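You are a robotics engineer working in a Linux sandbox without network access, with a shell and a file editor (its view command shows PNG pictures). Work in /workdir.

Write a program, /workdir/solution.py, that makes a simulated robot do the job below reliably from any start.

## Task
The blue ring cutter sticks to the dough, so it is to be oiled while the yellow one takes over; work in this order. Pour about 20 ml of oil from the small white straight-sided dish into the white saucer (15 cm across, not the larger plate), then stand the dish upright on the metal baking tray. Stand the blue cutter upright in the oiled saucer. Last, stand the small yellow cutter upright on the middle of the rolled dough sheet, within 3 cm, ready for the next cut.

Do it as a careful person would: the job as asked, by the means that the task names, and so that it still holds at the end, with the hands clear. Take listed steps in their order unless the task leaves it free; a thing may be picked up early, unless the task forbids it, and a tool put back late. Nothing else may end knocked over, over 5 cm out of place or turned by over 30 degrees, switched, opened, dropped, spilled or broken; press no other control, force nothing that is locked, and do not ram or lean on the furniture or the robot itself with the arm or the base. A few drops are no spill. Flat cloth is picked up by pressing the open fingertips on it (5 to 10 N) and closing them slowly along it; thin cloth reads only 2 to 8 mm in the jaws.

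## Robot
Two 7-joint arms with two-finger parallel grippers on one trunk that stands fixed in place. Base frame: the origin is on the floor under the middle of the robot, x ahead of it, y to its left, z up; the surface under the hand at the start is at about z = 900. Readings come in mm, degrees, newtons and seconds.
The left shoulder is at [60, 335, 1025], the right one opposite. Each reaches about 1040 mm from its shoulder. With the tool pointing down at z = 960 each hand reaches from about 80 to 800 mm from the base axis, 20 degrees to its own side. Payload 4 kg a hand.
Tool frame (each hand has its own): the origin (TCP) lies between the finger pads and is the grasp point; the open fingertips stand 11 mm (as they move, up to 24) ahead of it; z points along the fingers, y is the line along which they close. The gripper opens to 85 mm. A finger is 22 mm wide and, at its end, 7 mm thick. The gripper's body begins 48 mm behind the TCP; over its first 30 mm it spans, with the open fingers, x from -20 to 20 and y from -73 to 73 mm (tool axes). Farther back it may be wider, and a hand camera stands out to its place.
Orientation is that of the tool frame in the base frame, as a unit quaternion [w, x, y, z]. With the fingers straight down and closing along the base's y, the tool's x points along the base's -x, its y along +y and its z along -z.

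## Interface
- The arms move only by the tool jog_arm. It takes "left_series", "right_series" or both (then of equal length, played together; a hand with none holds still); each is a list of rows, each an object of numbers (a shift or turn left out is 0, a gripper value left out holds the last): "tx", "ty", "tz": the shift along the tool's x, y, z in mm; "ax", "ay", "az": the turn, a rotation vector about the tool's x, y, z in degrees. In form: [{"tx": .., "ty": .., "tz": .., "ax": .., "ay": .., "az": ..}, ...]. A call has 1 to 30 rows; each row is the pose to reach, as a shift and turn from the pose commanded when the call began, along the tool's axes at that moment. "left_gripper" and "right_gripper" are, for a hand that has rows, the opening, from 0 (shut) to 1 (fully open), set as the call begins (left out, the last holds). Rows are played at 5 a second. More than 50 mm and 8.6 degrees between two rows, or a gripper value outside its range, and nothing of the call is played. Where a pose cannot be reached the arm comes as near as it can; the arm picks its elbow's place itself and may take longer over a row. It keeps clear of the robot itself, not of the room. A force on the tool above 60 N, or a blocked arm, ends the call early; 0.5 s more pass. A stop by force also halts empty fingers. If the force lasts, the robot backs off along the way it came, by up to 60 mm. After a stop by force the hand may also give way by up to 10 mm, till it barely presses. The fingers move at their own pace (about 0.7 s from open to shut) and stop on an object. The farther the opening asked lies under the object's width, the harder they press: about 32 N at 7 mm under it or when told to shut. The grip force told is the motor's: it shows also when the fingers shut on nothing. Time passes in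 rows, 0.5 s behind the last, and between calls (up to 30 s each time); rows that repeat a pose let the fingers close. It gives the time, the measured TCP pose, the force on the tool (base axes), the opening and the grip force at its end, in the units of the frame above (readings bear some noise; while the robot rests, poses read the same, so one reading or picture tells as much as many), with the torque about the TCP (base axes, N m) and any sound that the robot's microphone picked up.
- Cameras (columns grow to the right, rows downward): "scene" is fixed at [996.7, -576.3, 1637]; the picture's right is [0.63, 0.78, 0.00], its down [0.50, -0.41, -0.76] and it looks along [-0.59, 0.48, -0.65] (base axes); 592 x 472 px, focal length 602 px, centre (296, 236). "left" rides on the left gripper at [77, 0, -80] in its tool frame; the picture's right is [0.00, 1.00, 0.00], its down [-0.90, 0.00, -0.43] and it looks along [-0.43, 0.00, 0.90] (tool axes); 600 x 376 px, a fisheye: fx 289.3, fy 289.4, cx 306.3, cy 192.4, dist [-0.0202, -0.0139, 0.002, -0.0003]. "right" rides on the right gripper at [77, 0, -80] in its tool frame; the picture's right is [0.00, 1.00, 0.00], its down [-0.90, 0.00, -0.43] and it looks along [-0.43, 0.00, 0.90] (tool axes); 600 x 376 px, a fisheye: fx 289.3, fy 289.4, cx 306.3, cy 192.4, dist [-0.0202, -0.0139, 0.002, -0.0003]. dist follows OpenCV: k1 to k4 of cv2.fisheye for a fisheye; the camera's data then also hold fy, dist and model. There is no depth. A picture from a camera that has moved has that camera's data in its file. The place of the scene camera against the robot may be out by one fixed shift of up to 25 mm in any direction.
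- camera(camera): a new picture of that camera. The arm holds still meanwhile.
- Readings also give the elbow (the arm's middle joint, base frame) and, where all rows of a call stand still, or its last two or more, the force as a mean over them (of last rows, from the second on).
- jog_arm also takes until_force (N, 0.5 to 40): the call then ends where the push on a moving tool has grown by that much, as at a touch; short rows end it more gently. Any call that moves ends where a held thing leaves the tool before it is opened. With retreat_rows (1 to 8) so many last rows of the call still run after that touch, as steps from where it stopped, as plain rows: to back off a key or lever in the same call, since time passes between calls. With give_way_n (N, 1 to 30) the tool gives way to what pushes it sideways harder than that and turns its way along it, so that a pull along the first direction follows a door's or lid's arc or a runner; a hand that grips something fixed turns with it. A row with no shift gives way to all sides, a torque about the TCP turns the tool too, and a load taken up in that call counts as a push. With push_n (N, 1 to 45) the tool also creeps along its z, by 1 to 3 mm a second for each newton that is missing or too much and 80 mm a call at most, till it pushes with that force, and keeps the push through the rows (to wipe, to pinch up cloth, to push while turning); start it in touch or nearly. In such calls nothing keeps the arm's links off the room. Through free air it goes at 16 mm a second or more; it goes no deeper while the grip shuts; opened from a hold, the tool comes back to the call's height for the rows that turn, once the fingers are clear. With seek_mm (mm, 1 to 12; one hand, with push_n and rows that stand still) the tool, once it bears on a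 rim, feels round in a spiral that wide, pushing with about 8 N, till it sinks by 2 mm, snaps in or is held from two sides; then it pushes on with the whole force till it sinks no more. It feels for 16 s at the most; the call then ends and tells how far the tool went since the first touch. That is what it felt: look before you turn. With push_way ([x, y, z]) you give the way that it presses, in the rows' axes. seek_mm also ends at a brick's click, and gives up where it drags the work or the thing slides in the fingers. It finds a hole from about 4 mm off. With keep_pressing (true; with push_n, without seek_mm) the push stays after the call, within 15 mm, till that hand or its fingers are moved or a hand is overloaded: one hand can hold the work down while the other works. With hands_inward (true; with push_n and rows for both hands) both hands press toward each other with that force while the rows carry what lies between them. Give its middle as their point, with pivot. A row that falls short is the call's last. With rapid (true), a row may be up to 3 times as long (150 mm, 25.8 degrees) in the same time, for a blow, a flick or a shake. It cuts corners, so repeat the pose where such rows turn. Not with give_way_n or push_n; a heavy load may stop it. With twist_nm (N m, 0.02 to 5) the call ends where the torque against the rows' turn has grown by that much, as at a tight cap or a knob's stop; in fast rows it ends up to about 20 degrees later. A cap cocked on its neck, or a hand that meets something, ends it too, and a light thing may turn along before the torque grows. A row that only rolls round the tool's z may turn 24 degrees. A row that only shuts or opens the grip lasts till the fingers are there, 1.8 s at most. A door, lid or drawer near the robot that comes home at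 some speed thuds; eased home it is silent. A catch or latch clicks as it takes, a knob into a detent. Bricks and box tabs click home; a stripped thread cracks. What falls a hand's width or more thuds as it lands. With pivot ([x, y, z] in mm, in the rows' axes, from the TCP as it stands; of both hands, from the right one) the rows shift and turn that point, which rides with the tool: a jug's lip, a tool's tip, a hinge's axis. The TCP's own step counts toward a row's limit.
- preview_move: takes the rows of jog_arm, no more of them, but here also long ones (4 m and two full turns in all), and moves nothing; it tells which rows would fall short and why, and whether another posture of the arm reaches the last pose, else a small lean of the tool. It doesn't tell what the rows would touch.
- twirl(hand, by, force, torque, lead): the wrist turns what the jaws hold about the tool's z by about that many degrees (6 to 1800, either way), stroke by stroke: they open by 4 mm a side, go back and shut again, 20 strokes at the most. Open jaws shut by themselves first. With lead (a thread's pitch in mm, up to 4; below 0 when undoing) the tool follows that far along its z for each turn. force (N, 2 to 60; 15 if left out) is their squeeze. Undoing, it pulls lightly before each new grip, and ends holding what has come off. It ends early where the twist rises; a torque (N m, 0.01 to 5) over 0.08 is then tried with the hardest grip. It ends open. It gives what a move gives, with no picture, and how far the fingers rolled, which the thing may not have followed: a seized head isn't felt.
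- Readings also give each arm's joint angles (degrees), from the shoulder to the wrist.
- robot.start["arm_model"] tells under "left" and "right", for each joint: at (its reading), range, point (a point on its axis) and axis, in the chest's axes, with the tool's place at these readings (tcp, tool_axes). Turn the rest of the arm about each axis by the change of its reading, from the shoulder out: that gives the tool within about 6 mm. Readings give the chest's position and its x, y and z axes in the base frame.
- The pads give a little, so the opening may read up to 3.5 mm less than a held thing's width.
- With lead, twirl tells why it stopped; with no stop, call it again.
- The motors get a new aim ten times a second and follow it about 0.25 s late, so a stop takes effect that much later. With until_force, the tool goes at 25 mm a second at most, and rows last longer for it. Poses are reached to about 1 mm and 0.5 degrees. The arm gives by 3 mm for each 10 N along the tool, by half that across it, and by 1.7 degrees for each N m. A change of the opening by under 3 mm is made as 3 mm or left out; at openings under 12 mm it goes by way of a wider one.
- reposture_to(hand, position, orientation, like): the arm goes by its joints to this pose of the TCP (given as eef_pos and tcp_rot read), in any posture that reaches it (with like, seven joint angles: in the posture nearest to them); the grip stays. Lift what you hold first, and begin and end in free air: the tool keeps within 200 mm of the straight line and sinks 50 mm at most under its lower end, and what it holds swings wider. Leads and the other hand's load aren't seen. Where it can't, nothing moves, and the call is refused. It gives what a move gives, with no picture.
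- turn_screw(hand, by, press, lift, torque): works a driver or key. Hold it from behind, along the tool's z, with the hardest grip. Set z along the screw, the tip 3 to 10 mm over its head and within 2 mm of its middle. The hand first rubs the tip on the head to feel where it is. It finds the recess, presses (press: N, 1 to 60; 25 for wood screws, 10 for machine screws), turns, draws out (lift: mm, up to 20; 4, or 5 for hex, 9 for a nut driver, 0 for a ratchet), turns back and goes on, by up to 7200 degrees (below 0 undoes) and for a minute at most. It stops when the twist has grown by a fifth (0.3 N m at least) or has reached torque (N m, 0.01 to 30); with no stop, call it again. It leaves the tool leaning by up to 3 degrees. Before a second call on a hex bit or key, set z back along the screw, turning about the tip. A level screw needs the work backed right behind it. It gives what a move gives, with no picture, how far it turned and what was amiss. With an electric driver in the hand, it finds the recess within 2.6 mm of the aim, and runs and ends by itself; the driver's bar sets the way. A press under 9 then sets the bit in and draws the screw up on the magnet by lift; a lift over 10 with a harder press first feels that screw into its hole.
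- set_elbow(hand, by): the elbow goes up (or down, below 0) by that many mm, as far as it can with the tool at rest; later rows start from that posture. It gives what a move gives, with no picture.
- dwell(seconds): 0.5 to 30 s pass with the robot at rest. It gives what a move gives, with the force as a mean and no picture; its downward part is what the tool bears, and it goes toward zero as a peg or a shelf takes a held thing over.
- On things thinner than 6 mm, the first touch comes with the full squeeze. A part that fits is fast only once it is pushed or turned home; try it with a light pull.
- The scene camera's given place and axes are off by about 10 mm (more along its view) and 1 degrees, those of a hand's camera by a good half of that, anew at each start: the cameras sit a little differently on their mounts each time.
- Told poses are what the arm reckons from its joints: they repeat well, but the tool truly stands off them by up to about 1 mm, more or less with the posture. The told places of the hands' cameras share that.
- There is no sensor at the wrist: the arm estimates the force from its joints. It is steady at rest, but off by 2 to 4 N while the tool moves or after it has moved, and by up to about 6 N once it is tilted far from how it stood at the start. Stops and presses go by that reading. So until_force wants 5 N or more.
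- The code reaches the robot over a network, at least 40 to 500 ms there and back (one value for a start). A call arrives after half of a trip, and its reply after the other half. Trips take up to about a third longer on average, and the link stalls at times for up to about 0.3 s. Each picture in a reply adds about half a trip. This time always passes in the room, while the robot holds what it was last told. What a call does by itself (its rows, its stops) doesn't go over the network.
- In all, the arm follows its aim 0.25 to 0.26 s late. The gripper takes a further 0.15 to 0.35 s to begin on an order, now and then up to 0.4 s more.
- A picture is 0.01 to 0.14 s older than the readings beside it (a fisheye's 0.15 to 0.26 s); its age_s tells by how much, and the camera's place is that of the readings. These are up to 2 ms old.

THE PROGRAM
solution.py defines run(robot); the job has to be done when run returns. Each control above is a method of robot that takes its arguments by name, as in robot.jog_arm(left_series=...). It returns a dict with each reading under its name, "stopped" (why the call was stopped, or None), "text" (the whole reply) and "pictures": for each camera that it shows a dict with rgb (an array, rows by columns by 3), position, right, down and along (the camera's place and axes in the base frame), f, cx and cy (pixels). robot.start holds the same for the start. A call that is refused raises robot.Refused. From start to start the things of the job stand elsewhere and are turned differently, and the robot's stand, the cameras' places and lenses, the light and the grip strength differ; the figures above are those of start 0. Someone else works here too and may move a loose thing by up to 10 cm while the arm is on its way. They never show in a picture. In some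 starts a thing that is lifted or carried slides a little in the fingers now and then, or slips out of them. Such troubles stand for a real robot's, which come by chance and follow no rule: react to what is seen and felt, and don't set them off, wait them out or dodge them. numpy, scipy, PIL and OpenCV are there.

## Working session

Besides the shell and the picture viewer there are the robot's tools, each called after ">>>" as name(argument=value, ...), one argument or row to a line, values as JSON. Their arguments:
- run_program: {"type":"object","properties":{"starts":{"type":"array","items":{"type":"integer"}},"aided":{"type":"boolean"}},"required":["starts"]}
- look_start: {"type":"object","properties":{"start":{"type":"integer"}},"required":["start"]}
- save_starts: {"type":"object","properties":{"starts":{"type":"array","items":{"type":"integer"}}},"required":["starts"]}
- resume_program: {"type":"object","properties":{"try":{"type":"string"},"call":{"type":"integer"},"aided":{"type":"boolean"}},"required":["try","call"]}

Start 0 reads:
clock: 0.0
left_eef_pos: [436.7, 144.6, 1130.1]
left_tcp_rot: [0.0, 0.0, 1.0, 0.0]
left_ft_force: [0.0, 0.0, 0.0]
left_wrist_torque: [0.0, 0.0, 0.0]
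left_opening: 85.2
left_grasp_force: 0.1
left_joint angles: [4.7, 17.1, -30.9, 73.2, 8.7, 92.0, 145.8]
left_elbow: [181.0, 325.8, 1427.9]
right_eef_pos: [337.7, -165.1, 1208.7]
right_tcp_rot: [0.0, 0.001, 1.0, 0.001]
right_ft_force: [0.0, 0.0, 0.0]
right_wrist_torque: [0.0, 0.0, 0.0]
right_opening: 85.2
right_grasp_force: 0.1
right_joint angles: [31.4, 2.3, 1.1, 74.3, -0.1, 103.4, 149.5]
right_elbow: [77.0, -325.9, 1445.0]
chest position: [-0.2, -0.1, 1024.7]
chest axes: [[1.0, -0.0002, 0.0], [0.0002, 1.0, 0.0], [0.0, 0.0, 1.0]]
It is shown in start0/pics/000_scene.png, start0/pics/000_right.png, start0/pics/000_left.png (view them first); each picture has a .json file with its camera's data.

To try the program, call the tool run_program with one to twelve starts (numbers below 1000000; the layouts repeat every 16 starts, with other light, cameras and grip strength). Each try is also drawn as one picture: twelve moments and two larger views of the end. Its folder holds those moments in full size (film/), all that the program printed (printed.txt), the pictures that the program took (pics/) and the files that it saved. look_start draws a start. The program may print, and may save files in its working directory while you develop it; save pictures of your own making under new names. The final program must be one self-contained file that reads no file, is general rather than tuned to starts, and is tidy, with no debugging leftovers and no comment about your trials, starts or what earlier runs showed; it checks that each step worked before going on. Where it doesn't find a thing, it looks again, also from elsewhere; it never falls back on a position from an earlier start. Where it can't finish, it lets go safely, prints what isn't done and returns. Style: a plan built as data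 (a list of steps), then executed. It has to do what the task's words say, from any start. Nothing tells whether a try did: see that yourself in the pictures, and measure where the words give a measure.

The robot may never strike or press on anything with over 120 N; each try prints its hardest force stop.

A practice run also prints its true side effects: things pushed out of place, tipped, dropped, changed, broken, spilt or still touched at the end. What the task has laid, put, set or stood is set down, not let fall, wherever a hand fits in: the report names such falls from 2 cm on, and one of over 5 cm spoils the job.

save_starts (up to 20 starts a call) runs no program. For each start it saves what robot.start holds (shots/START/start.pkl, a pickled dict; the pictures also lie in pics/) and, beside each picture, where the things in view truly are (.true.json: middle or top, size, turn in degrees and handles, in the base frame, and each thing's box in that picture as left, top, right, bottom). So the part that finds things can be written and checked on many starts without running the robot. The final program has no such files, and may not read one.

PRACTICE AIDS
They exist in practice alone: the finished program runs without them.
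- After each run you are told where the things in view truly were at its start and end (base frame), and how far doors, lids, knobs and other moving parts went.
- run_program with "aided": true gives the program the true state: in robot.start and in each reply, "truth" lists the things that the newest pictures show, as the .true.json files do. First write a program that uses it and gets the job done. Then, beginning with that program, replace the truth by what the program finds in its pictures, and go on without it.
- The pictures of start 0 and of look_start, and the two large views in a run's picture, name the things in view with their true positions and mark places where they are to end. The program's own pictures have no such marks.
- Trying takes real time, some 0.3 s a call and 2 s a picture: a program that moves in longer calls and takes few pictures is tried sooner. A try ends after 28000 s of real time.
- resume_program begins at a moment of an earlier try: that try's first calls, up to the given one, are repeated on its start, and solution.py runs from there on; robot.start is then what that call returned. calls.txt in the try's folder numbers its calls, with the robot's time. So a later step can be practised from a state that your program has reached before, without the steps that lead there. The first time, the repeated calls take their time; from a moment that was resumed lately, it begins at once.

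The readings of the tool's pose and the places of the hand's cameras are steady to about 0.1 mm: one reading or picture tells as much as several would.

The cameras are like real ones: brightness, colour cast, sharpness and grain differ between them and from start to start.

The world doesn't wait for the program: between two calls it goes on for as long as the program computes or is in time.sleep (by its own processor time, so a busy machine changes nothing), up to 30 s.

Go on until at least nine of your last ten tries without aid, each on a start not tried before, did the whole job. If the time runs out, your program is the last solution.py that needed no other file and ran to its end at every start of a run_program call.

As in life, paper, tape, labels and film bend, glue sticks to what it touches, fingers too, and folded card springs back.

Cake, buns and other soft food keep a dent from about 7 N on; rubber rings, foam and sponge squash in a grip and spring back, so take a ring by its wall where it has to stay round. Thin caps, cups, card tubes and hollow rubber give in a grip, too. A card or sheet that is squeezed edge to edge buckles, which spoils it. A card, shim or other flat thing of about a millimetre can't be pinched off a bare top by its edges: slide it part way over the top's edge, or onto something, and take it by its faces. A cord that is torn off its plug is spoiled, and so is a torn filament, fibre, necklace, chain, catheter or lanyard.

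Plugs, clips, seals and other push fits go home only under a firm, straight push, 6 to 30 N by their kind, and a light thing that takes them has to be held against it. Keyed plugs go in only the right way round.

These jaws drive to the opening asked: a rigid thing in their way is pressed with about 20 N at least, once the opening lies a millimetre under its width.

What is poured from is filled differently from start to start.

```bash
cd /workdir; ls -laR . | head -50; cat start0/pics/*.json; nproc; free -g; python3 -c "import numpy, scipy, cv2, PIL; print(numpy.__version__, scipy.__version__, cv2.__version__, PIL.__version__)"; python3 --version
```

```text
.:
total 16
drwxr-xr-x  4 agent agent 4096 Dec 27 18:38 .
drwxr-xr-x 22 root  root  4096 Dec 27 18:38 ..
drwxr-xr-x  2 agent agent 4096 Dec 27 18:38 pics
drwxr-xr-x  3 agent agent 4096 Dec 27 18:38 start0

./pics:
total 8
drwxr-xr-x 2 agent agent 4096 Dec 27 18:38 .
drwxr-xr-x 4 agent agent 4096 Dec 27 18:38 ..

./start0:
total 12
drwxr-xr-x 3 agent agent 4096 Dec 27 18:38 .
drwxr-xr-x 4 agent agent 4096 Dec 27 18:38 ..
drwxr-xr-x 2 agent agent 4096 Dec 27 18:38 pics

./start0/pics:
total 1096
drwxr-xr-x 2 agent agent   4096 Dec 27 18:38 .
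drwxr-xr-x 3 agent agent   4096 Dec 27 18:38 ..
-rw-r--r-- 1 agent agent    266 Jan  1  1970 000_left.json
-rw-r--r-- 1 agent agent 342413 Jan  1  1970 000_left.png
-rw-r--r-- 1 agent agent    269 Jan  1  1970 000_right.json
-rw-r--r-- 1 agent agent 318408 Jan  1  1970 000_right.png
-rw-r--r-- 1 agent agent    194 Jan  1  1970 000_scene.json
-rw-r--r-- 1 agent agent 434507 Jan  1  1970 000_scene.png
{"position": [358.1, 144.0, 1210.0], "right": [-0.0, 1.0, 0.0008], "down": [0.9024, -0.0004, 0.431], "along": [0.431, 0.0009, -0.9024], "f": 289.3, "cx": 306.3, "cy": 192.4, "fy": 289.4, "dist": [-0.0202, -0.0139, 0.002, -0.0003], "model": "fisheye", "age_s": 0.194}{"position": [261.5, -164.2, 1288.8], "right": [0.001, 1.0, 0.0011], "down": [0.9018, -0.0014, 0.4322], "along": [0.4322, 0.0006, -0.9018], "f": 289.3, "cx": 306.3, "cy": 192.4, "fy": 289.4, "dist": [-0.0202, -0.0139, 0.002, -0.0003], "model": "fisheye", "age_s": 0.23}{"position": [996.7, -576.3, 1637.0], "right": [0.6301, 0.7765, 0.0], "down": [0.5016, -0.407, -0.7634], "along": [-0.5928, 0.481, -0.6459], "f": 602.5, "cx": 296.0, "cy": 236.0, "age_s": 0.095}2
               total        used        free      shared  buff/cache   available
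Mem:               3           0           3           0           0           3
Swap:              0           0           0
2.3.5 1.16.1 4.12.0 12.3.0
Python 3.13.15
```

View /workdir/start0/pics/000_scene.png

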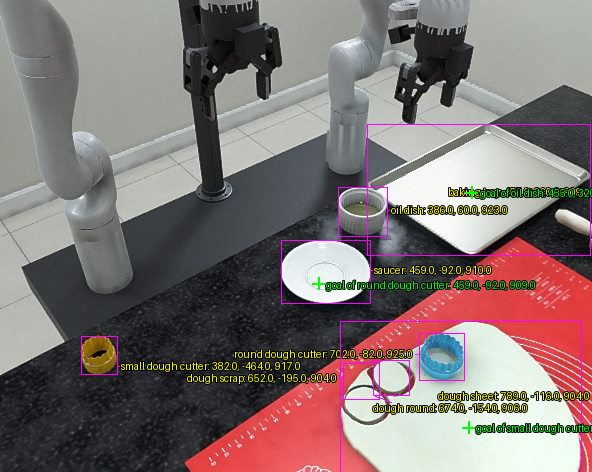

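View /workdir/start0/pics/000_left.png

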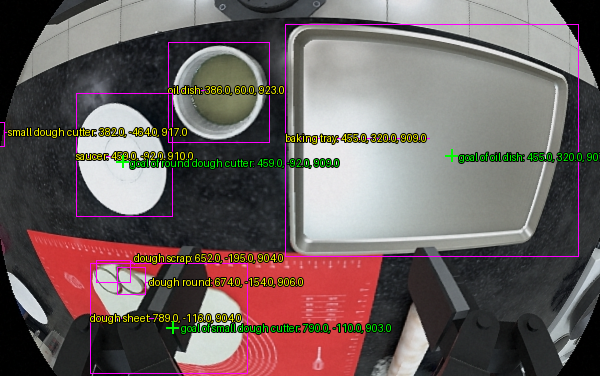

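View /workdir/start0/pics/000_right.png

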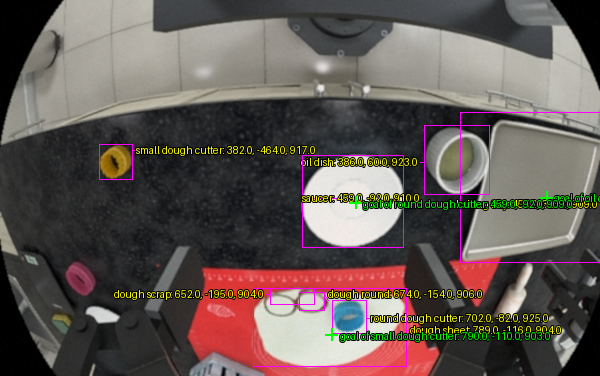

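>>> save_starts(
  starts=[0,1,2,3,4,5,6,7,8,9,10,11,12,13,14,15],
)

```text
shots/0: start.pkl, pics/000_scene.true.json, pics/000_right.true.json, pics/000_left.true.json
shots/1: start.pkl, pics/000_scene.true.json, pics/000_right.true.json, pics/000_left.true.json
shots/2: start.pkl, pics/000_scene.true.json, pics/000_right.true.json, pics/000_left.true.json
shots/3: start.pkl, pics/000_scene.true.json, pics/000_right.true.json, pics/000_left.true.json
shots/4: start.pkl, pics/000_scene.true.json, pics/000_right.true.json, pics/000_left.true.json
shots/5: start.pkl, pics/000_scene.true.json, pics/000_right.true.json, pics/000_left.true.json
shots/6: start.pkl, pics/000_scene.true.json, pics/000_right.true.json, pics/000_left.true.json
shots/7: start.pkl, pics/000_scene.true.json, pics/000_right.true.json, pics/000_left.true.json
shots/8: start.pkl, pics/000_scene.true.json, pics/000_right.true.json, pics/000_left.true.json
shots/9: start.pkl, pics/000_scene.true.json, pics/000_right.true.json, pics/000_left.true.json
shots/10: start.pkl, pics/000_scene.true.json, pics/000_right.true.json, pics/000_left.true.json
shots/11: start.pkl, pics/000_scene.true.json, pics/000_right.true.json, pics/000_left.true.json
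shots/12: start.pkl, pics/000_scene.true.json, pics/000_right.true.json, pics/000_left.true.json
shots/13: start.pkl, pics/000_scene.true.json, pics/000_right.true.json, pics/000_left.true.json
shots/14: start.pkl, pics/000_scene.true.json, pics/000_right.true.json, pics/000_left.true.json
shots/15: start.pkl, pics/000_scene.true.json, pics/000_right.true.json, pics/000_left.true.json
```

```bash
cd /workdir; ls -R shots/0; cat shots/0/pics/000_scene.true.json; echo; cat shots/0/pics/000_right.true.json; echo; python3 -c "
import pickle
d=pickle.load(open('shots/0/start.pkl','rb'))
for k,v in d.items():
    if k=='pictures':
        for c,p in v.items():
            print(c,{a:(b if a!='rgb' else b.shape) for a,b in p.items()})
    else: print(k,repr(v))
"
```

```text
shots/0:
pics
start.pkl

shots/0/pics:
000_left.json
000_left.png
000_left.true.json
000_right.json
000_right.png
000_right.true.json
000_scene.json
000_scene.png
000_scene.true.json
{"time_s": 0.0, "things": [{"name": "oil dish", "centre": [386.0, 60.0, 923.0], "size": [90.0, 88.0, 46.0], "yaw": -172.0, "tilt": 0, "foot_top_z": [900.0, 946.0], "box": [338, 187, 387, 236]}, {"name": "saucer", "centre": [459.0, -92.0, 910.0], "size": [150.0, 148.0, 20.0], "yaw": 2.0, "tilt": 0, "foot_top_z": [900.0, 920.0], "box": [281, 240, 370, 303]}, {"name": "baking tray", "centre": [455.0, 320.0, 909.0], "size": [390.0, 270.0, 18.0], "yaw": -90.0, "tilt": 0, "foot_top_z": [900.0, 918.0], "box": [367, 124, 590, 255]}, {"name": "round dough cutter", "centre": [702.0, -82.0, 925.0], "size": [61.0, 61.0, 34.0], "yaw": -83.0, "tilt": 0, "foot_top_z": [908.0, 942.0], "box": [419, 333, 464, 380]}, {"name": "small dough cutter", "centre": [382.0, -464.0, 917.0], "size": [47.0, 47.0, 34.0], "yaw": -57.0, "tilt": 0, "foot_top_z":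 [900.0, 934.0], "box": [81, 336, 117, 374]}, {"name": "dough sheet", "centre": [789.0, -116.0, 904.0], "corners": [[894.0, -230.0, 908.0], [882.0, -17.0, 908.0], [676.0, 16.0, 908.0], [667.0, -244.0, 908.0]], "top_z": 908.0, "box": [340, 321, 581, 472]}, {"name": "dough scrap", "centre": [652.0, -195.0, 904.0], "corners": [[656.0, -229.0, 907.0], [668.0, -184.0, 901.0], [641.0, -170.0, 901.0], [655.0, -229.0, 907.0]], "top_z": 907.0, "box": [343, 363, 379, 399]}, {"name": "dough round", "centre": [674.0, -154.0, 906.0], "corners": [[695.0, -138.0, 909.0], [660.0, -132.0, 907.0], [653.0, -169.0, 910.0], [688.0, -175.0, 909.0]], "top_z": 915.0, "box": [373, 360, 409, 395]}]}
{"time_s": 0.0, "things": [{"name": "oil dish", "centre": [386.0, 60.0, 923.0], "size": [90.0, 88.0, 46.0], "yaw": -172.0, "tilt": 0, "foot_top_z": [900.0, 946.0], "box": [424, 125, 489, 194]}, {"name": "saucer", "centre": [459.0, -92.0, 910.0], "size": [150.0, 148.0, 20.0], "yaw": 2.0, "tilt": 0, "foot_top_z": [900.0, 920.0], "box": [302, 155, 403, 247]}, {"name": "baking tray", "centre": [455.0, 320.0, 909.0], "size": [390.0, 270.0, 18.0], "yaw": -90.0, "tilt": 0, "foot_top_z": [900.0, 918.0], "box": [460, 112, 602, 262]}, {"name": "round dough cutter", "centre": [702.0, -82.0, 925.0], "size": [61.0, 61.0, 34.0], "yaw": -83.0, "tilt": 0, "foot_top_z": [908.0, 942.0], "box": [332, 300, 366, 333]}, {"name": "small dough cutter", "centre": [382.0, -464.0, 917.0], "size": [47.0, 47.0, 34.0], "yaw": -57.0, "tilt": 0, "foot_top_z": [900.0, 934.0], "box": [99, 144, 132, 179]}, {"name": "dough sheet", "centre": [789.0, -116.0, 904.0], "corners": [[894.0, -230.0, 908.0], [882.0, -17.0, 908.0], [676.0, 16.0, 908.0], [667.0, -244.0, 908.0]], "top_z": 908.0, "box": [253, 288, 406, 366]}, {"name": "dough scrap",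 "centre": [652.0, -195.0, 904.0], "corners": [[656.0, -229.0, 907.0], [668.0, -184.0, 901.0], [641.0, -170.0, 901.0], [655.0, -229.0, 907.0]], "top_z": 907.0, "box": [270, 288, 314, 304]}, {"name": "dough round", "centre": [674.0, -154.0, 906.0], "corners": [[695.0, -138.0, 909.0], [660.0, -132.0, 907.0], [653.0, -169.0, 910.0], [688.0, -175.0, 909.0]], "top_z": 915.0, "box": [299, 292, 324, 310]}]}
stopped None
text 'clock: 0.0\nleft_eef_pos: [436.7, 144.6, 1130.1]\nleft_tcp_rot: [0.0, 0.0, 1.0, 0.0]\nleft_ft_force: [0.0, 0.0, 0.0]\nleft_wrist_torque: [0.0, 0.0, 0.0]\nleft_opening: 85.2\nleft_grasp_force: 0.1\nleft_joint angles: [4.7, 17.1, -30.9, 73.2, 8.7, 92.0, 145.8]\nleft_elbow: [181.0, 325.8, 1427.9]\nright_eef_pos: [337.7, -165.1, 1208.7]\nright_tcp_rot: [0.0, 0.001, 1.0, 0.001]\nright_ft_force: [0.0, 0.0, 0.0]\nright_wrist_torque: [0.0, 0.0, 0.0]\nright_opening: 85.2\nright_grasp_force: 0.1\nright_joint angles: [31.4, 2.3, 1.1, 74.3, -0.1, 103.4, 149.5]\nright_elbow: [77.0, -325.9, 1445.0]\nchest position: [-0.2, -0.1, 1024.7]\nchest axes: [[1.0, -0.0002, 0.0], [0.0002, 1.0, 0.0], [0.0, 0.0, 1.0]]'
clock 0.0
left_eef_pos [436.7, 144.6, 1130.1]
left_tcp_rot [0.0, 0.0, 1.0, 0.0]
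left_ft_force [0.0, 0.0, 0.0]
left_wrist_torque [0.0, 0.0, 0.0]
left_opening 85.2
left_grasp_force 0.1
left_joint angles [4.7, 17.1, -30.9, 73.2, 8.7, 92.0, 145.8]
left_elbow [181.0, 325.8, 1427.9]
right_eef_pos [337.7, -165.1, 1208.7]
right_tcp_rot [0.0, 0.001, 1.0, 0.001]
right_ft_force [0.0, 0.0, 0.0]
right_wrist_torque [0.0, 0.0, 0.0]
right_opening 85.2
right_grasp_force 0.1
right_joint angles [31.4, 2.3, 1.1, 74.3, -0.1, 103.4, 149.5]
right_elbow [77.0, -325.9, 1445.0]
chest position [-0.2, -0.1, 1024.7]
chest axes [[1.0, -0.0002, 0.0], [0.0002, 1.0, 0.0], [0.0, 0.0, 1.0]]
scene {'position': array([ 996.7, -576.3, 1637. ]), 'right': array([0.6301, 0.7765, 0.    ]), 'down': array([ 0.5016, -0.407 , -0.7634]), 'along': array([-0.5928,  0.481 , -0.6459]), 'f': 602.5, 'cx': 296.0, 'cy': 236.0, 'age_s': 0.095, 'rgb': (472, 592, 3)}
right {'position': array([ 261.5, -164.2, 1288.8]), 'right': array([0.001 , 1.    , 0.0011]), 'down': array([ 0.9018, -0.0014,  0.4322]), 'along': array([ 4.322e-01,  6.000e-04, -9.018e-01]), 'f': 289.3, 'cx': 306.3, 'cy': 192.4, 'fy': 289.4, 'dist': array([-0.0202, -0.0139,  0.002 , -0.0003]), 'model': 'fisheye', 'age_s': 0.23, 'rgb': (376, 600, 3)}
left {'position': array([ 358.1,  144. , 1210. ]), 'right': array([-0.e+00,  1.e+00,  8.e-04]), 'down': array([ 9.024e-01, -4.000e-04,  4.310e-01]), 'along': array([ 4.310e-01,  9.000e-04, -9.024e-01]), 'f': 289.3, 'cx': 306.3, 'cy': 192.4, 'fy': 289.4, 'dist': array([-0.0202, -0.0139,  0.002 , -0.0003]), 'model': 'fisheye', 'age_s': 0.194, 'rgb': (376, 600, 3)}
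arm_model {'left': {'at': [4.67, 17.09, -30.93, 73.22, 8.71, 92.04, 145.84], 'range': [[-175.0, 175.0], [-126.0, 126.0], [-175.0, 175.0], [2.0, 145.0], [-175.0, 175.0], [-117.0, 117.0], [-175.0, 175.0]], 'point': [[60.0, 330.0, -128.4], [60.4, 335.4, 0.0], [122.6, 336.7, 201.1], [180.6, 326.5, 403.2], [349.4, 204.3, 411.3], [436.9, 144.7, 415.0], [436.7, 144.7, 247.5]], 'axis': [[0.0, 0.0, -1.0], [0.0813, 0.9967, 0.0], [0.2928, -0.0239, 0.9559], [0.5595, 0.815, -0.151], [0.8269, -0.5613, 0.0346], [0.5616, 0.8274, 0.0002], [-0.0007, 0.0007, -1.0]], 'slides': [False, False, False, False, False, False, False], 'tcp': [436.6, 144.8, 105.5], 'tool_axes': [[-1.0, 0.0001, 0.0007], [0.0001, 1.0, 0.0007], [-0.0007, 0.0007, -1.0]]}, 'right': {'at': [31.43, 2.28, 1.06, 74.28, -0.07, 103.38, 149.55], 'range': [[-175.0, 175.0], [-126.0, 126.0], [-175.0, 175.0], [2.0, 145.0], [-175.0, 175.0], [-117.0, 117.0], [-175.0, 175.0]], 'point': [[60.0, -330.0, -128.4], [62.8, -334.6, 0.0], [73.3, -335.7, 210.2], [77.2, -325.8, 420.4], [248.8, -217.8, 468.9], [337.6, -165.5, 493.5], [337.6, -165.2, 326.1]], 'axis': [[0.0, 0.0, 1.0], [-0.5214, 0.8533, 0.0], [-0.0339, -0.0207, -0.9992], [-0.5056, 0.8628, -0.0007], [-0.839, -0.4919, -0.2325], [-0.5058, 0.8626, 0.0004], [-0.0008, -0.0009, 1.0]], 'slides': [False, False, False, False, False, False, False], 'tcp': [337.8, -165.1, 184.0], 'tool_axes': [[-1.0, 0.0012, -0.0008], [0.0012, 1.0, 0.0009], [0.0008, 0.0009, -1.0]]}}
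```

```bash
cd /workdir; cat > summ.py <<'E'
import pickle,json,sys,numpy as np
for s in range(16):
    d=pickle.load(open(f'shots/{s}/start.pkl','rb'))
    T={}
    for c in ('scene','left','right'):
        for t in json.load(open(f'shots/{s}/pics/000_{c}.true.json'))['things']:
            T.setdefault(t['name'],t).setdefault('cams',[]).append(c[0])
    print('== start',s,'L',d['left_eef_pos'],d['left_tcp_rot'],'R',d['right_eef_pos'],d['right_tcp_rot'],'scene',d['pictures']['scene']['position'],d['pictures']['scene']['f'], d['chest position'])
    for n,t in T.items():
        print('   ',n,t['centre'],t.get('size',''),t.get('yaw',''),t.get('foot_top_z',t.get('top_z')),''.join(t['cams']), t.get('corners','') if n=='dough sheet' else '')
E
python3 summ.py
cat > mont.py <<'E'
import pickle,sys,numpy as np,cv2
def mont(starts,name):
    rows=[]
    for s in starts:
        d=pickle.load(open(f'shots/{s}/start.pkl','rb'))['pictures']
        ims=[]
        for c in ('scene','left','right'):
            im=d[c]['rgb']; 
            o=np.zeros((472,600,3),np.uint8); o[:im.shape[0],:im.shape[1]]=im[:472,:600]
            cv2.putText(o,f'{s} {c}',(5,20),0,0.6,(255,255,0),2)
            ims.append(o)
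        rows.append(np.hstack(ims))
    cv2.imwrite(name,np.vstack(rows)[...,::-1])
for i in range(4): mont(range(4*i,4*i+4),f'/tmp/m{i}.png')
E
python3 mont.py
```

```text
== start 0 L [436.7, 144.6, 1130.1] [0.0, 0.0, 1.0, 0.0] R [337.7, -165.1, 1208.7] [0.0, 0.001, 1.0, 0.001] scene [ 996.7 -576.3 1637. ] 602.5 [-0.2, -0.1, 1024.7]
    oil dish [386.0, 60.0, 923.0] [90.0, 88.0, 46.0] -172.0 [900.0, 946.0] slr 
    saucer [459.0, -92.0, 910.0] [150.0, 148.0, 20.0] 2.0 [900.0, 920.0] slr 
    baking tray [455.0, 320.0, 909.0] [390.0, 270.0, 18.0] -90.0 [900.0, 918.0] slr 
    round dough cutter [702.0, -82.0, 925.0] [61.0, 61.0, 34.0] -83.0 [908.0, 942.0] slr 
    small dough cutter [382.0, -464.0, 917.0] [47.0, 47.0, 34.0] -57.0 [900.0, 934.0] slr 
    dough sheet [789.0, -116.0, 904.0]   908.0 slr [[894.0, -230.0, 908.0], [882.0, -17.0, 908.0], [676.0, 16.0, 908.0], [667.0, -244.0, 908.0]]
    dough scrap [652.0, -195.0, 904.0]   907.0 slr 
    dough round [674.0, -154.0, 906.0]   915.0 slr 
== start 1 L [367.2, 83.2, 1158.4] [0.0, -0.001, 1.0, 0.0] R [335.8, -169.8, 1208.7] [0.0, 0.0, 1.0, 0.0] scene [ 900.   626.9 1718.6] 557.3 [-0.0, -0.1, 1024.8]
    oil dish [451.0, 51.0, 923.0] [90.0, 88.0, 46.0] -109.0 [900.0, 946.0] slr 
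    saucer [527.0, -96.0, 910.0] [150.0, 148.0, 20.0] -91.0 [900.0, 920.0] slr 
    baking tray [505.0, 320.0, 909.0] [390.0, 270.0, 18.0] -90.0 [900.0, 918.0] slr 
    round dough cutter [752.0, -82.0, 925.0] [61.0, 61.0, 34.0] -83.0 [908.0, 942.0] slr 
    small dough cutter [588.0, -433.0, 917.0] [47.0, 47.0, 34.0] -120.0 [900.0, 934.0] slr 
    dough sheet [839.0, -116.0, 904.0]   908.0 slr [[944.0, -230.0, 908.0], [932.0, -17.0, 908.0], [726.0, 16.0, 908.0], [717.0, -244.0, 908.0]]
== start 2 L [360.5, 107.9, 1178.5] [0.0, 0.0, 1.0, 0.0] R [405.2, -217.4, 1131.0] [0.0, 0.001, 1.0, 0.0] scene [ 901.4  419.1 1822. ] 536.1 [-0.0, -0.0, 1024.7]
    oil dish [290.0, 58.0, 923.0] [90.0, 88.0, 46.0] -171.0 [900.0, 946.0] slr 
    saucer [360.0, -148.0, 910.0] [150.0, 148.0, 20.0] 177.0 [900.0, 920.0] slr 
    baking tray [316.0, 360.0, 909.0] [390.0, 270.0, 18.0] -89.0 [900.0, 918.0] slr 
    round dough cutter [602.0, -82.0, 925.0] [61.0, 61.0, 34.0] -83.0 [908.0, 942.0] slr 
    small dough cutter [308.0, -438.0, 917.0] [47.0, 47.0, 34.0] -128.0 [900.0, 934.0] slr 
    dough sheet [689.0, -116.0, 904.0]   908.0 slr [[794.0, -229.0, 908.0], [782.0, -16.0, 908.0], [576.0, 17.0, 908.0], [567.0, -244.0, 908.0]]
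    dough scrap [552.0, -195.0, 904.0]   907.0 slr 
    dough round [584.0, -214.0, 905.0]   909.0 ssllrr 
    silicone baking mat [750.0, -100.0, 900.0]   900.0 slr 
== start 3 L [460.1, -5.8, 1156.4] [0.001, 0.0, 1.0, 0.0] R [444.8, -428.5, 1130.8] [0.0, 0.001, 1.0, 0.001] scene [ 927.6 -792.5 1560.2] 600.5 [-0.1, -0.0, 1024.8]
    oil dish [589.0, -107.0, 923.0] [90.0, 88.0, 46.0] 160.0 [900.0, 946.0] slr 
    saucer [434.0, -464.0, 910.0] [150.0, 148.0, 20.0] 126.0 [900.0, 920.0] slr 
    baking tray [505.0, 170.0, 909.0] [390.0, 270.0, 18.0] -90.0 [900.0, 918.0] slr 
    round dough cutter [752.0, -232.0, 925.0] [61.0, 61.0, 34.0] -83.0 [908.0, 942.0] slr 
    small dough cutter [585.0, -491.0, 917.0] [47.0, 47.0, 34.0] 105.0 [900.0, 934.0] slr 
    dough sheet [839.0, -266.0, 904.0]   908.0 slr [[944.0, -380.0, 908.0], [932.0, -167.0, 908.0], [726.0, -134.0, 908.0], [717.0, -394.0, 908.0]]
    dough scrap [702.0, -345.0, 904.0]   907.0 slr 
    dough round [734.0, -364.0, 905.0]   909.0 ssllrr 
== start 4 L [362.0, 103.5, 1173.7] [0.0, 0.001, 1.0, 0.0] R [305.4, -219.5, 1232.2] [0.0, 0.0, 1.0, 0.0] scene [ 867.6  913.8 2003.9] 648.4 [0.1, 0.1, 1024.6]
    oil dish [473.0, 51.0, 923.0] [90.0, 88.0, 46.0] -97.0 [900.0, 946.0] slr 
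    saucer [365.0, -129.0, 910.0] [150.0, 148.0, 20.0] -13.0 [900.0, 920.0] slr 
    baking tray [376.0, 351.0, 909.0] [390.0, 270.0, 18.0] 97.0 [900.0, 918.0] slr 
    round dough cutter [652.0, -82.0, 925.0] [61.0, 61.0, 34.0] -83.0 [908.0, 942.0] slr 
    small dough cutter [473.0, -395.0, 917.0] [47.0, 47.0, 34.0] 26.0 [900.0, 934.0] slr 
    dough sheet [739.0, -116.0, 904.0]   908.0 slr [[844.0, -230.0, 908.0], [832.0, -17.0, 908.0], [626.0, 16.0, 908.0], [617.0, -244.0, 908.0]]
    dough scrap [602.0, -195.0, 904.0]   907.0 slr 
== start 5 L [370.7, 63.5, 1130.9] [0.0, 0.001, 1.0, 0.0] R [321.4, -195.5, 1218.4] [0.0, 0.0, 1.0, 0.0] scene [ 703.1  636.4 1727.3] 557.5 [-0.1, 0.0, 1024.8]
    oil dish [420.0, 0.0, 923.0] [90.0, 88.0, 46.0] -90.0 [900.0, 946.0] slr 
    saucer [421.0, -134.0, 910.0] [150.0, 148.0, 20.0] 90.0 [900.0, 920.0] slr 
    baking tray [405.0, 270.0, 909.0] [390.0, 270.0, 18.0] -90.0 [900.0, 918.0] slr 
    round dough cutter [652.0, -132.0, 925.0] [61.0, 61.0, 34.0] -83.0 [908.0, 942.0] slr 
    small dough cutter [457.0, -393.0, 917.0] [47.0, 47.0, 34.0] -97.0 [900.0, 934.0] slr 
    dough sheet [739.0, -166.0, 904.0]   908.0 slr [[844.0, -280.0, 908.0], [832.0, -67.0, 908.0], [626.0, -34.0, 908.0], [617.0, -294.0, 908.0]]
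    dough scrap [602.0, -245.0, 904.0]   907.0 slr 
    dough round [624.0, -204.0, 906.0]   915.0 ssllrr 
== start 6 L [360.9, 105.9, 1163.1] [0.0, 0.0, 1.0, -0.001] R [320.3, -197.8, 1232.9] [0.0, 0.001, 1.0, 0.0] scene [ 975.9 -430.2 1743.8] 596.2 [-0.1, 0.1, 1024.9]
    oil dish [518.0, 61.0, 923.0] [90.0, 88.0, 46.0] -83.0 [900.0, 946.0] slr 
    saucer [481.0, -93.0, 910.0] [150.0, 148.0, 20.0] -89.0 [900.0, 920.0] slr 
    baking tray [455.0, 320.0, 909.0] [390.0, 270.0, 18.0] -90.0 [900.0, 918.0] slr 
    round dough cutter [702.0, -82.0, 925.0] [61.0, 61.0, 34.0] -83.0 [908.0, 942.0] slr 
    small dough cutter [331.0, -379.0, 917.0] [47.0, 47.0, 34.0] 13.0 [900.0, 934.0] slr 
    dough sheet [789.0, -116.0, 904.0]   908.0 slr [[894.0, -230.0, 908.0], [882.0, -17.0, 908.0], [676.0, 16.0, 908.0], [667.0, -244.0, 908.0]]
== start 7 L [438.9, 136.2, 1131.1] [0.0, 0.001, 1.0, 0.0] R [434.0, -327.1, 1131.3] [0.001, 0.001, 1.0, 0.0] scene [ 963.1 -215.4 1773.6] 551.9 [-0.1, 0.2, 1024.7]
    oil dish [459.0, 12.0, 923.0] [90.0, 88.0, 46.0] 89.0 [900.0, 946.0] slr 
    saucer [457.0, -142.0, 910.0] [150.0, 148.0, 20.0] 91.0 [900.0, 920.0] slr 
    baking tray [405.0, 270.0, 909.0] [390.0, 270.0, 18.0] -90.0 [900.0, 918.0] slr 
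    round dough cutter [652.0, -132.0, 925.0] [61.0, 61.0, 34.0] -83.0 [908.0, 942.0] slr 
    small dough cutter [473.0, -291.0, 917.0] [47.0, 47.0, 34.0] -109.0 [900.0, 934.0] slr 
    dough sheet [739.0, -166.0, 904.0]   908.0 slr [[844.0, -280.0, 908.0], [832.0, -67.0, 908.0], [626.0, -34.0, 908.0], [617.0, -294.0, 908.0]]
    dough scrap [602.0, -245.0, 904.0]   907.0 slr 
    dough round [634.0, -264.0, 905.0]   909.0 ssllrr 
    rolling pin [780.0, 290.0, 928.0] [420.0, 55.0, 55.0] 2.0 [900.0, 955.0] slr 
== start 8 L [370.2, 66.2, 1130.8] [0.0, 0.0, 1.0, 0.0] R [437.3, -391.0, 1131.1] [0.001, 0.0, 1.0, 0.0] scene [ 724.7  778.5 1597.1] 542.9 [-0.0, 0.1, 1024.9]
    oil dish [480.0, -23.0, 923.0] [90.0, 88.0, 46.0] 65.0 [900.0, 946.0] slr 
    saucer [431.0, -249.0, 910.0] [150.0, 148.0, 20.0] 134.0 [900.0, 920.0] slr 
    baking tray [411.0, 271.0, 909.0] [390.0, 270.0, 18.0] 89.0 [900.0, 918.0] slr 
    round dough cutter [702.0, -182.0, 925.0] [61.0, 61.0, 34.0] -83.0 [908.0, 942.0] slr 
    small dough cutter [497.0, -608.0, 917.0] [47.0, 47.0, 34.0] -56.0 [900.0, 934.0] slr 
    dough sheet [789.0, -216.0, 904.0]   908.0 slr [[894.0, -329.0, 908.0], [882.0, -116.0, 908.0], [676.0, -83.0, 908.0], [667.0, -344.0, 908.0]]
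    dough scrap [652.0, -295.0, 904.0]   907.0 slr 
    dough round [684.0, -314.0, 905.0]   909.0 ssllrr 
== start 9 L [441.2, 127.5, 1131.3] [0.0, 0.001, 1.0, 0.0] R [424.2, -177.5, 1155.5] [0.0, 0.001, 1.0, 0.001] scene [1104.5    2.5 1846.7] 539.9 [0.0, 0.0, 1024.7]
    oil dish [582.0, 86.0, 923.0] [90.0, 88.0, 46.0] -9.0 [900.0, 946.0] slr 
    saucer [443.0, -124.0, 910.0] [150.0, 148.0, 20.0] -85.0 [900.0, 920.0] slr 
    baking tray [505.0, 370.0, 909.0] [390.0, 270.0, 18.0] -90.0 [900.0, 918.0] slr 
    round dough cutter [752.0, -32.0, 925.0] [61.0, 61.0, 34.0] -83.0 [908.0, 942.0] slr 
    small dough cutter [602.0, -417.0, 917.0] [47.0, 47.0, 34.0] -87.0 [900.0, 934.0] slr 
    dough sheet [839.0, -66.0, 904.0]   908.0 slr [[944.0, -180.0, 908.0], [932.0, 33.0, 908.0], [727.0, 66.0, 908.0], [717.0, -194.0, 908.0]]
    dough scrap [702.0, -145.0, 904.0]   907.0 slr 
    dough round [724.0, -104.0, 906.0]   915.0 ssllrr 
== start 10 L [373.1, 48.1, 1252.2] [0.0, 0.0, 1.0, 0.0] R [299.0, -228.8, 1219.0] [0.0, 0.001, 1.0, 0.001] scene [ 933.   530.7 1663.4] 508.0 [-0.1, 0.1, 1024.8]
    oil dish [337.0, 34.0, 923.0] [90.0, 88.0, 46.0] -5.0 [900.0, 946.0] slr 
    saucer [330.0, -272.0, 910.0] [150.0, 148.0, 20.0] 176.0 [900.0, 920.0] slr 
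    baking tray [405.0, 320.0, 909.0] [390.0, 270.0, 18.0] -90.0 [900.0, 918.0] slr 
    round dough cutter [652.0, -82.0, 925.0] [61.0, 61.0, 34.0] -83.0 [908.0, 942.0] slr 
    small dough cutter [465.0, -286.0, 917.0] [47.0, 47.0, 34.0] 134.0 [900.0, 934.0] slr 
    dough sheet [739.0, -116.0, 904.0]   908.0 slr [[844.0, -230.0, 908.0], [832.0, -17.0, 908.0], [626.0, 16.0, 908.0], [617.0, -244.0, 908.0]]
    dough scrap [602.0, -195.0, 904.0]   907.0 slr 
== start 11 L [346.7, 145.8, 1165.3] [0.0, 0.0, 1.0, 0.0] R [411.0, -206.8, 1131.0] [0.001, 0.0, 1.0, 0.0] scene [ 885.2  791.8 1532.5] 565.0 [0.2, 0.1, 1024.7]
    oil dish [550.0, 27.0, 923.0] [90.0, 88.0, 46.0] -95.0 [900.0, 946.0] slr 
    saucer [500.0, -110.0, 910.0] [150.0, 148.0, 20.0] -90.0 [900.0, 920.0] slr 
    baking tray [505.0, 320.0, 909.0] [390.0, 270.0, 18.0] -90.0 [900.0, 918.0] slr 
    round dough cutter [752.0, -82.0, 925.0] [61.0, 61.0, 34.0] -83.0 [908.0, 942.0] slr 
    small dough cutter [442.0, -233.0, 917.0] [47.0, 47.0, 34.0] 150.0 [900.0, 934.0] slr 
    dough sheet [839.0, -116.0, 904.0]   908.0 slr [[944.0, -229.0, 908.0], [932.0, -16.0, 908.0], [726.0, 17.0, 908.0], [717.0, -244.0, 908.0]]
    dough scrap [702.0, -195.0, 904.0]   907.0 slr 
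    dough round [724.0, -154.0, 906.0]   915.0 ssllrr 
== start 12 L [421.6, 183.8, 1131.1] [0.0, 0.001, 1.0, 0.0] R [325.0, -189.8, 1225.8] [0.0, 0.0, 1.0, 0.0] scene [ 479.2  934.5 1504. ] 544.4 [0.1, -0.2, 1024.7]
    oil dish [540.0, 56.0, 923.0] [90.0, 88.0, 46.0] 165.0 [900.0, 946.0] slr 
    saucer [434.0, -100.0, 910.0] [150.0, 148.0, 20.0] -98.0 [900.0, 920.0] slr 
    baking tray [505.0, 320.0, 909.0] [390.0, 270.0, 18.0] -90.0 [900.0, 918.0] slr 
    round dough cutter [752.0, -82.0, 925.0] [61.0, 61.0, 34.0] -83.0 [908.0, 942.0] slr 
    small dough cutter [613.0, -125.0, 917.0] [47.0, 47.0, 34.0] 86.0 [900.0, 934.0] slr 
    dough sheet [839.0, -116.0, 904.0]   908.0 slr [[944.0, -230.0, 908.0], [932.0, -17.0, 908.0], [726.0, 16.0, 908.0], [717.0, -244.0, 908.0]]
== start 13 L [368.8, 74.1, 1163.2] [-0.001, -0.001, 1.0, 0.0] R [362.2, -283.7, 1204.7] [0.001, 0.0, 1.0, 0.0] scene [ 981.4  522.9 1694.9] 502.7 [-0.0, -0.0, 1024.7]
    oil dish [406.0, -94.0, 923.0] [90.0, 88.0, 46.0] -167.0 [900.0, 946.0] slr 
    saucer [571.0, -238.0, 910.0] [150.0, 148.0, 20.0] -88.0 [900.0, 920.0] slr 
    baking tray [489.0, 266.0, 909.0] [390.0, 270.0, 18.0] 93.0 [900.0, 918.0] slr 
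    round dough cutter [752.0, -182.0, 925.0] [61.0, 61.0, 34.0] -83.0 [908.0, 942.0] slr 
    small dough cutter [405.0, -277.0, 917.0] [47.0, 47.0, 34.0] -103.0 [900.0, 934.0] slr 
    dough sheet [839.0, -216.0, 904.0]   908.0 slr [[944.0, -330.0, 908.0], [932.0, -117.0, 908.0], [726.0, -84.0, 908.0], [717.0, -344.0, 908.0]]
== start 14 L [539.4, 64.1, 1130.8] [0.0, 0.0, 1.0, 0.0] R [459.3, -393.1, 1131.2] [0.001, 0.0, 1.0, 0.0] scene [ 848.5 -669.4 1716.3] 565.6 [-0.1, -0.1, 1024.8]
    oil dish [432.0, -46.0, 923.0] [90.0, 88.0, 46.0] 74.0 [900.0, 946.0] slr 
    saucer [527.0, -247.0, 910.0] [150.0, 148.0, 20.0] 90.0 [900.0, 920.0] slr 
    baking tray [505.0, 220.0, 909.0] [390.0, 270.0, 18.0] -90.0 [900.0, 918.0] slr 
    round dough cutter [752.0, -182.0, 925.0] [61.0, 61.0, 34.0] -83.0 [908.0, 942.0] slr 
    small dough cutter [422.0, -505.0, 917.0] [47.0, 47.0, 34.0] -114.0 [900.0, 934.0] slr 
    dough sheet [839.0, -216.0, 904.0]   908.0 slr [[944.0, -329.0, 908.0], [932.0, -116.0, 908.0], [726.0, -83.0, 908.0], [717.0, -344.0, 908.0]]
    dough scrap [702.0, -295.0, 904.0]   907.0 slr 
    dough round [734.0, -314.0, 905.0]   909.0 ssllrr 
    rolling pin [880.0, 240.0, 928.0] [420.0, 55.0, 55.0] 2.0 [900.0, 955.0] slr 
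== start 15 L [371.5, 57.6, 1131.4] [0.0, 0.0, 1.0, 0.0] R [355.6, -291.4, 1173.9] [0.0, 0.0, 1.0, 0.0] scene [ 914.8  505.  1711.2] 546.8 [0.1, -0.1, 1024.8]
    oil dish [448.0, -47.0, 923.0] [90.0, 88.0, 46.0] -173.0 [900.0, 946.0] slr 
    saucer [491.0, -185.0, 910.0] [150.0, 148.0, 20.0] 91.0 [900.0, 920.0] slr 
    baking tray [455.0, 220.0, 909.0] [390.0, 270.0, 18.0] -90.0 [900.0, 918.0] slr 
    round dough cutter [702.0, -182.0, 925.0] [61.0, 61.0, 34.0] -83.0 [908.0, 942.0] slr 
    small dough cutter [378.0, -462.0, 917.0] [47.0, 47.0, 34.0] 175.0 [900.0, 934.0] slr 
    dough sheet [789.0, -216.0, 904.0]   908.0 slr [[894.0, -330.0, 908.0], [882.0, -117.0, 908.0], [676.0, -84.0, 908.0], [667.0, -344.0, 908.0]]
    dough scrap [652.0, -295.0, 904.0]   907.0 slr 
    dough round [674.0, -254.0, 906.0]   915.0 ssllrr 
```

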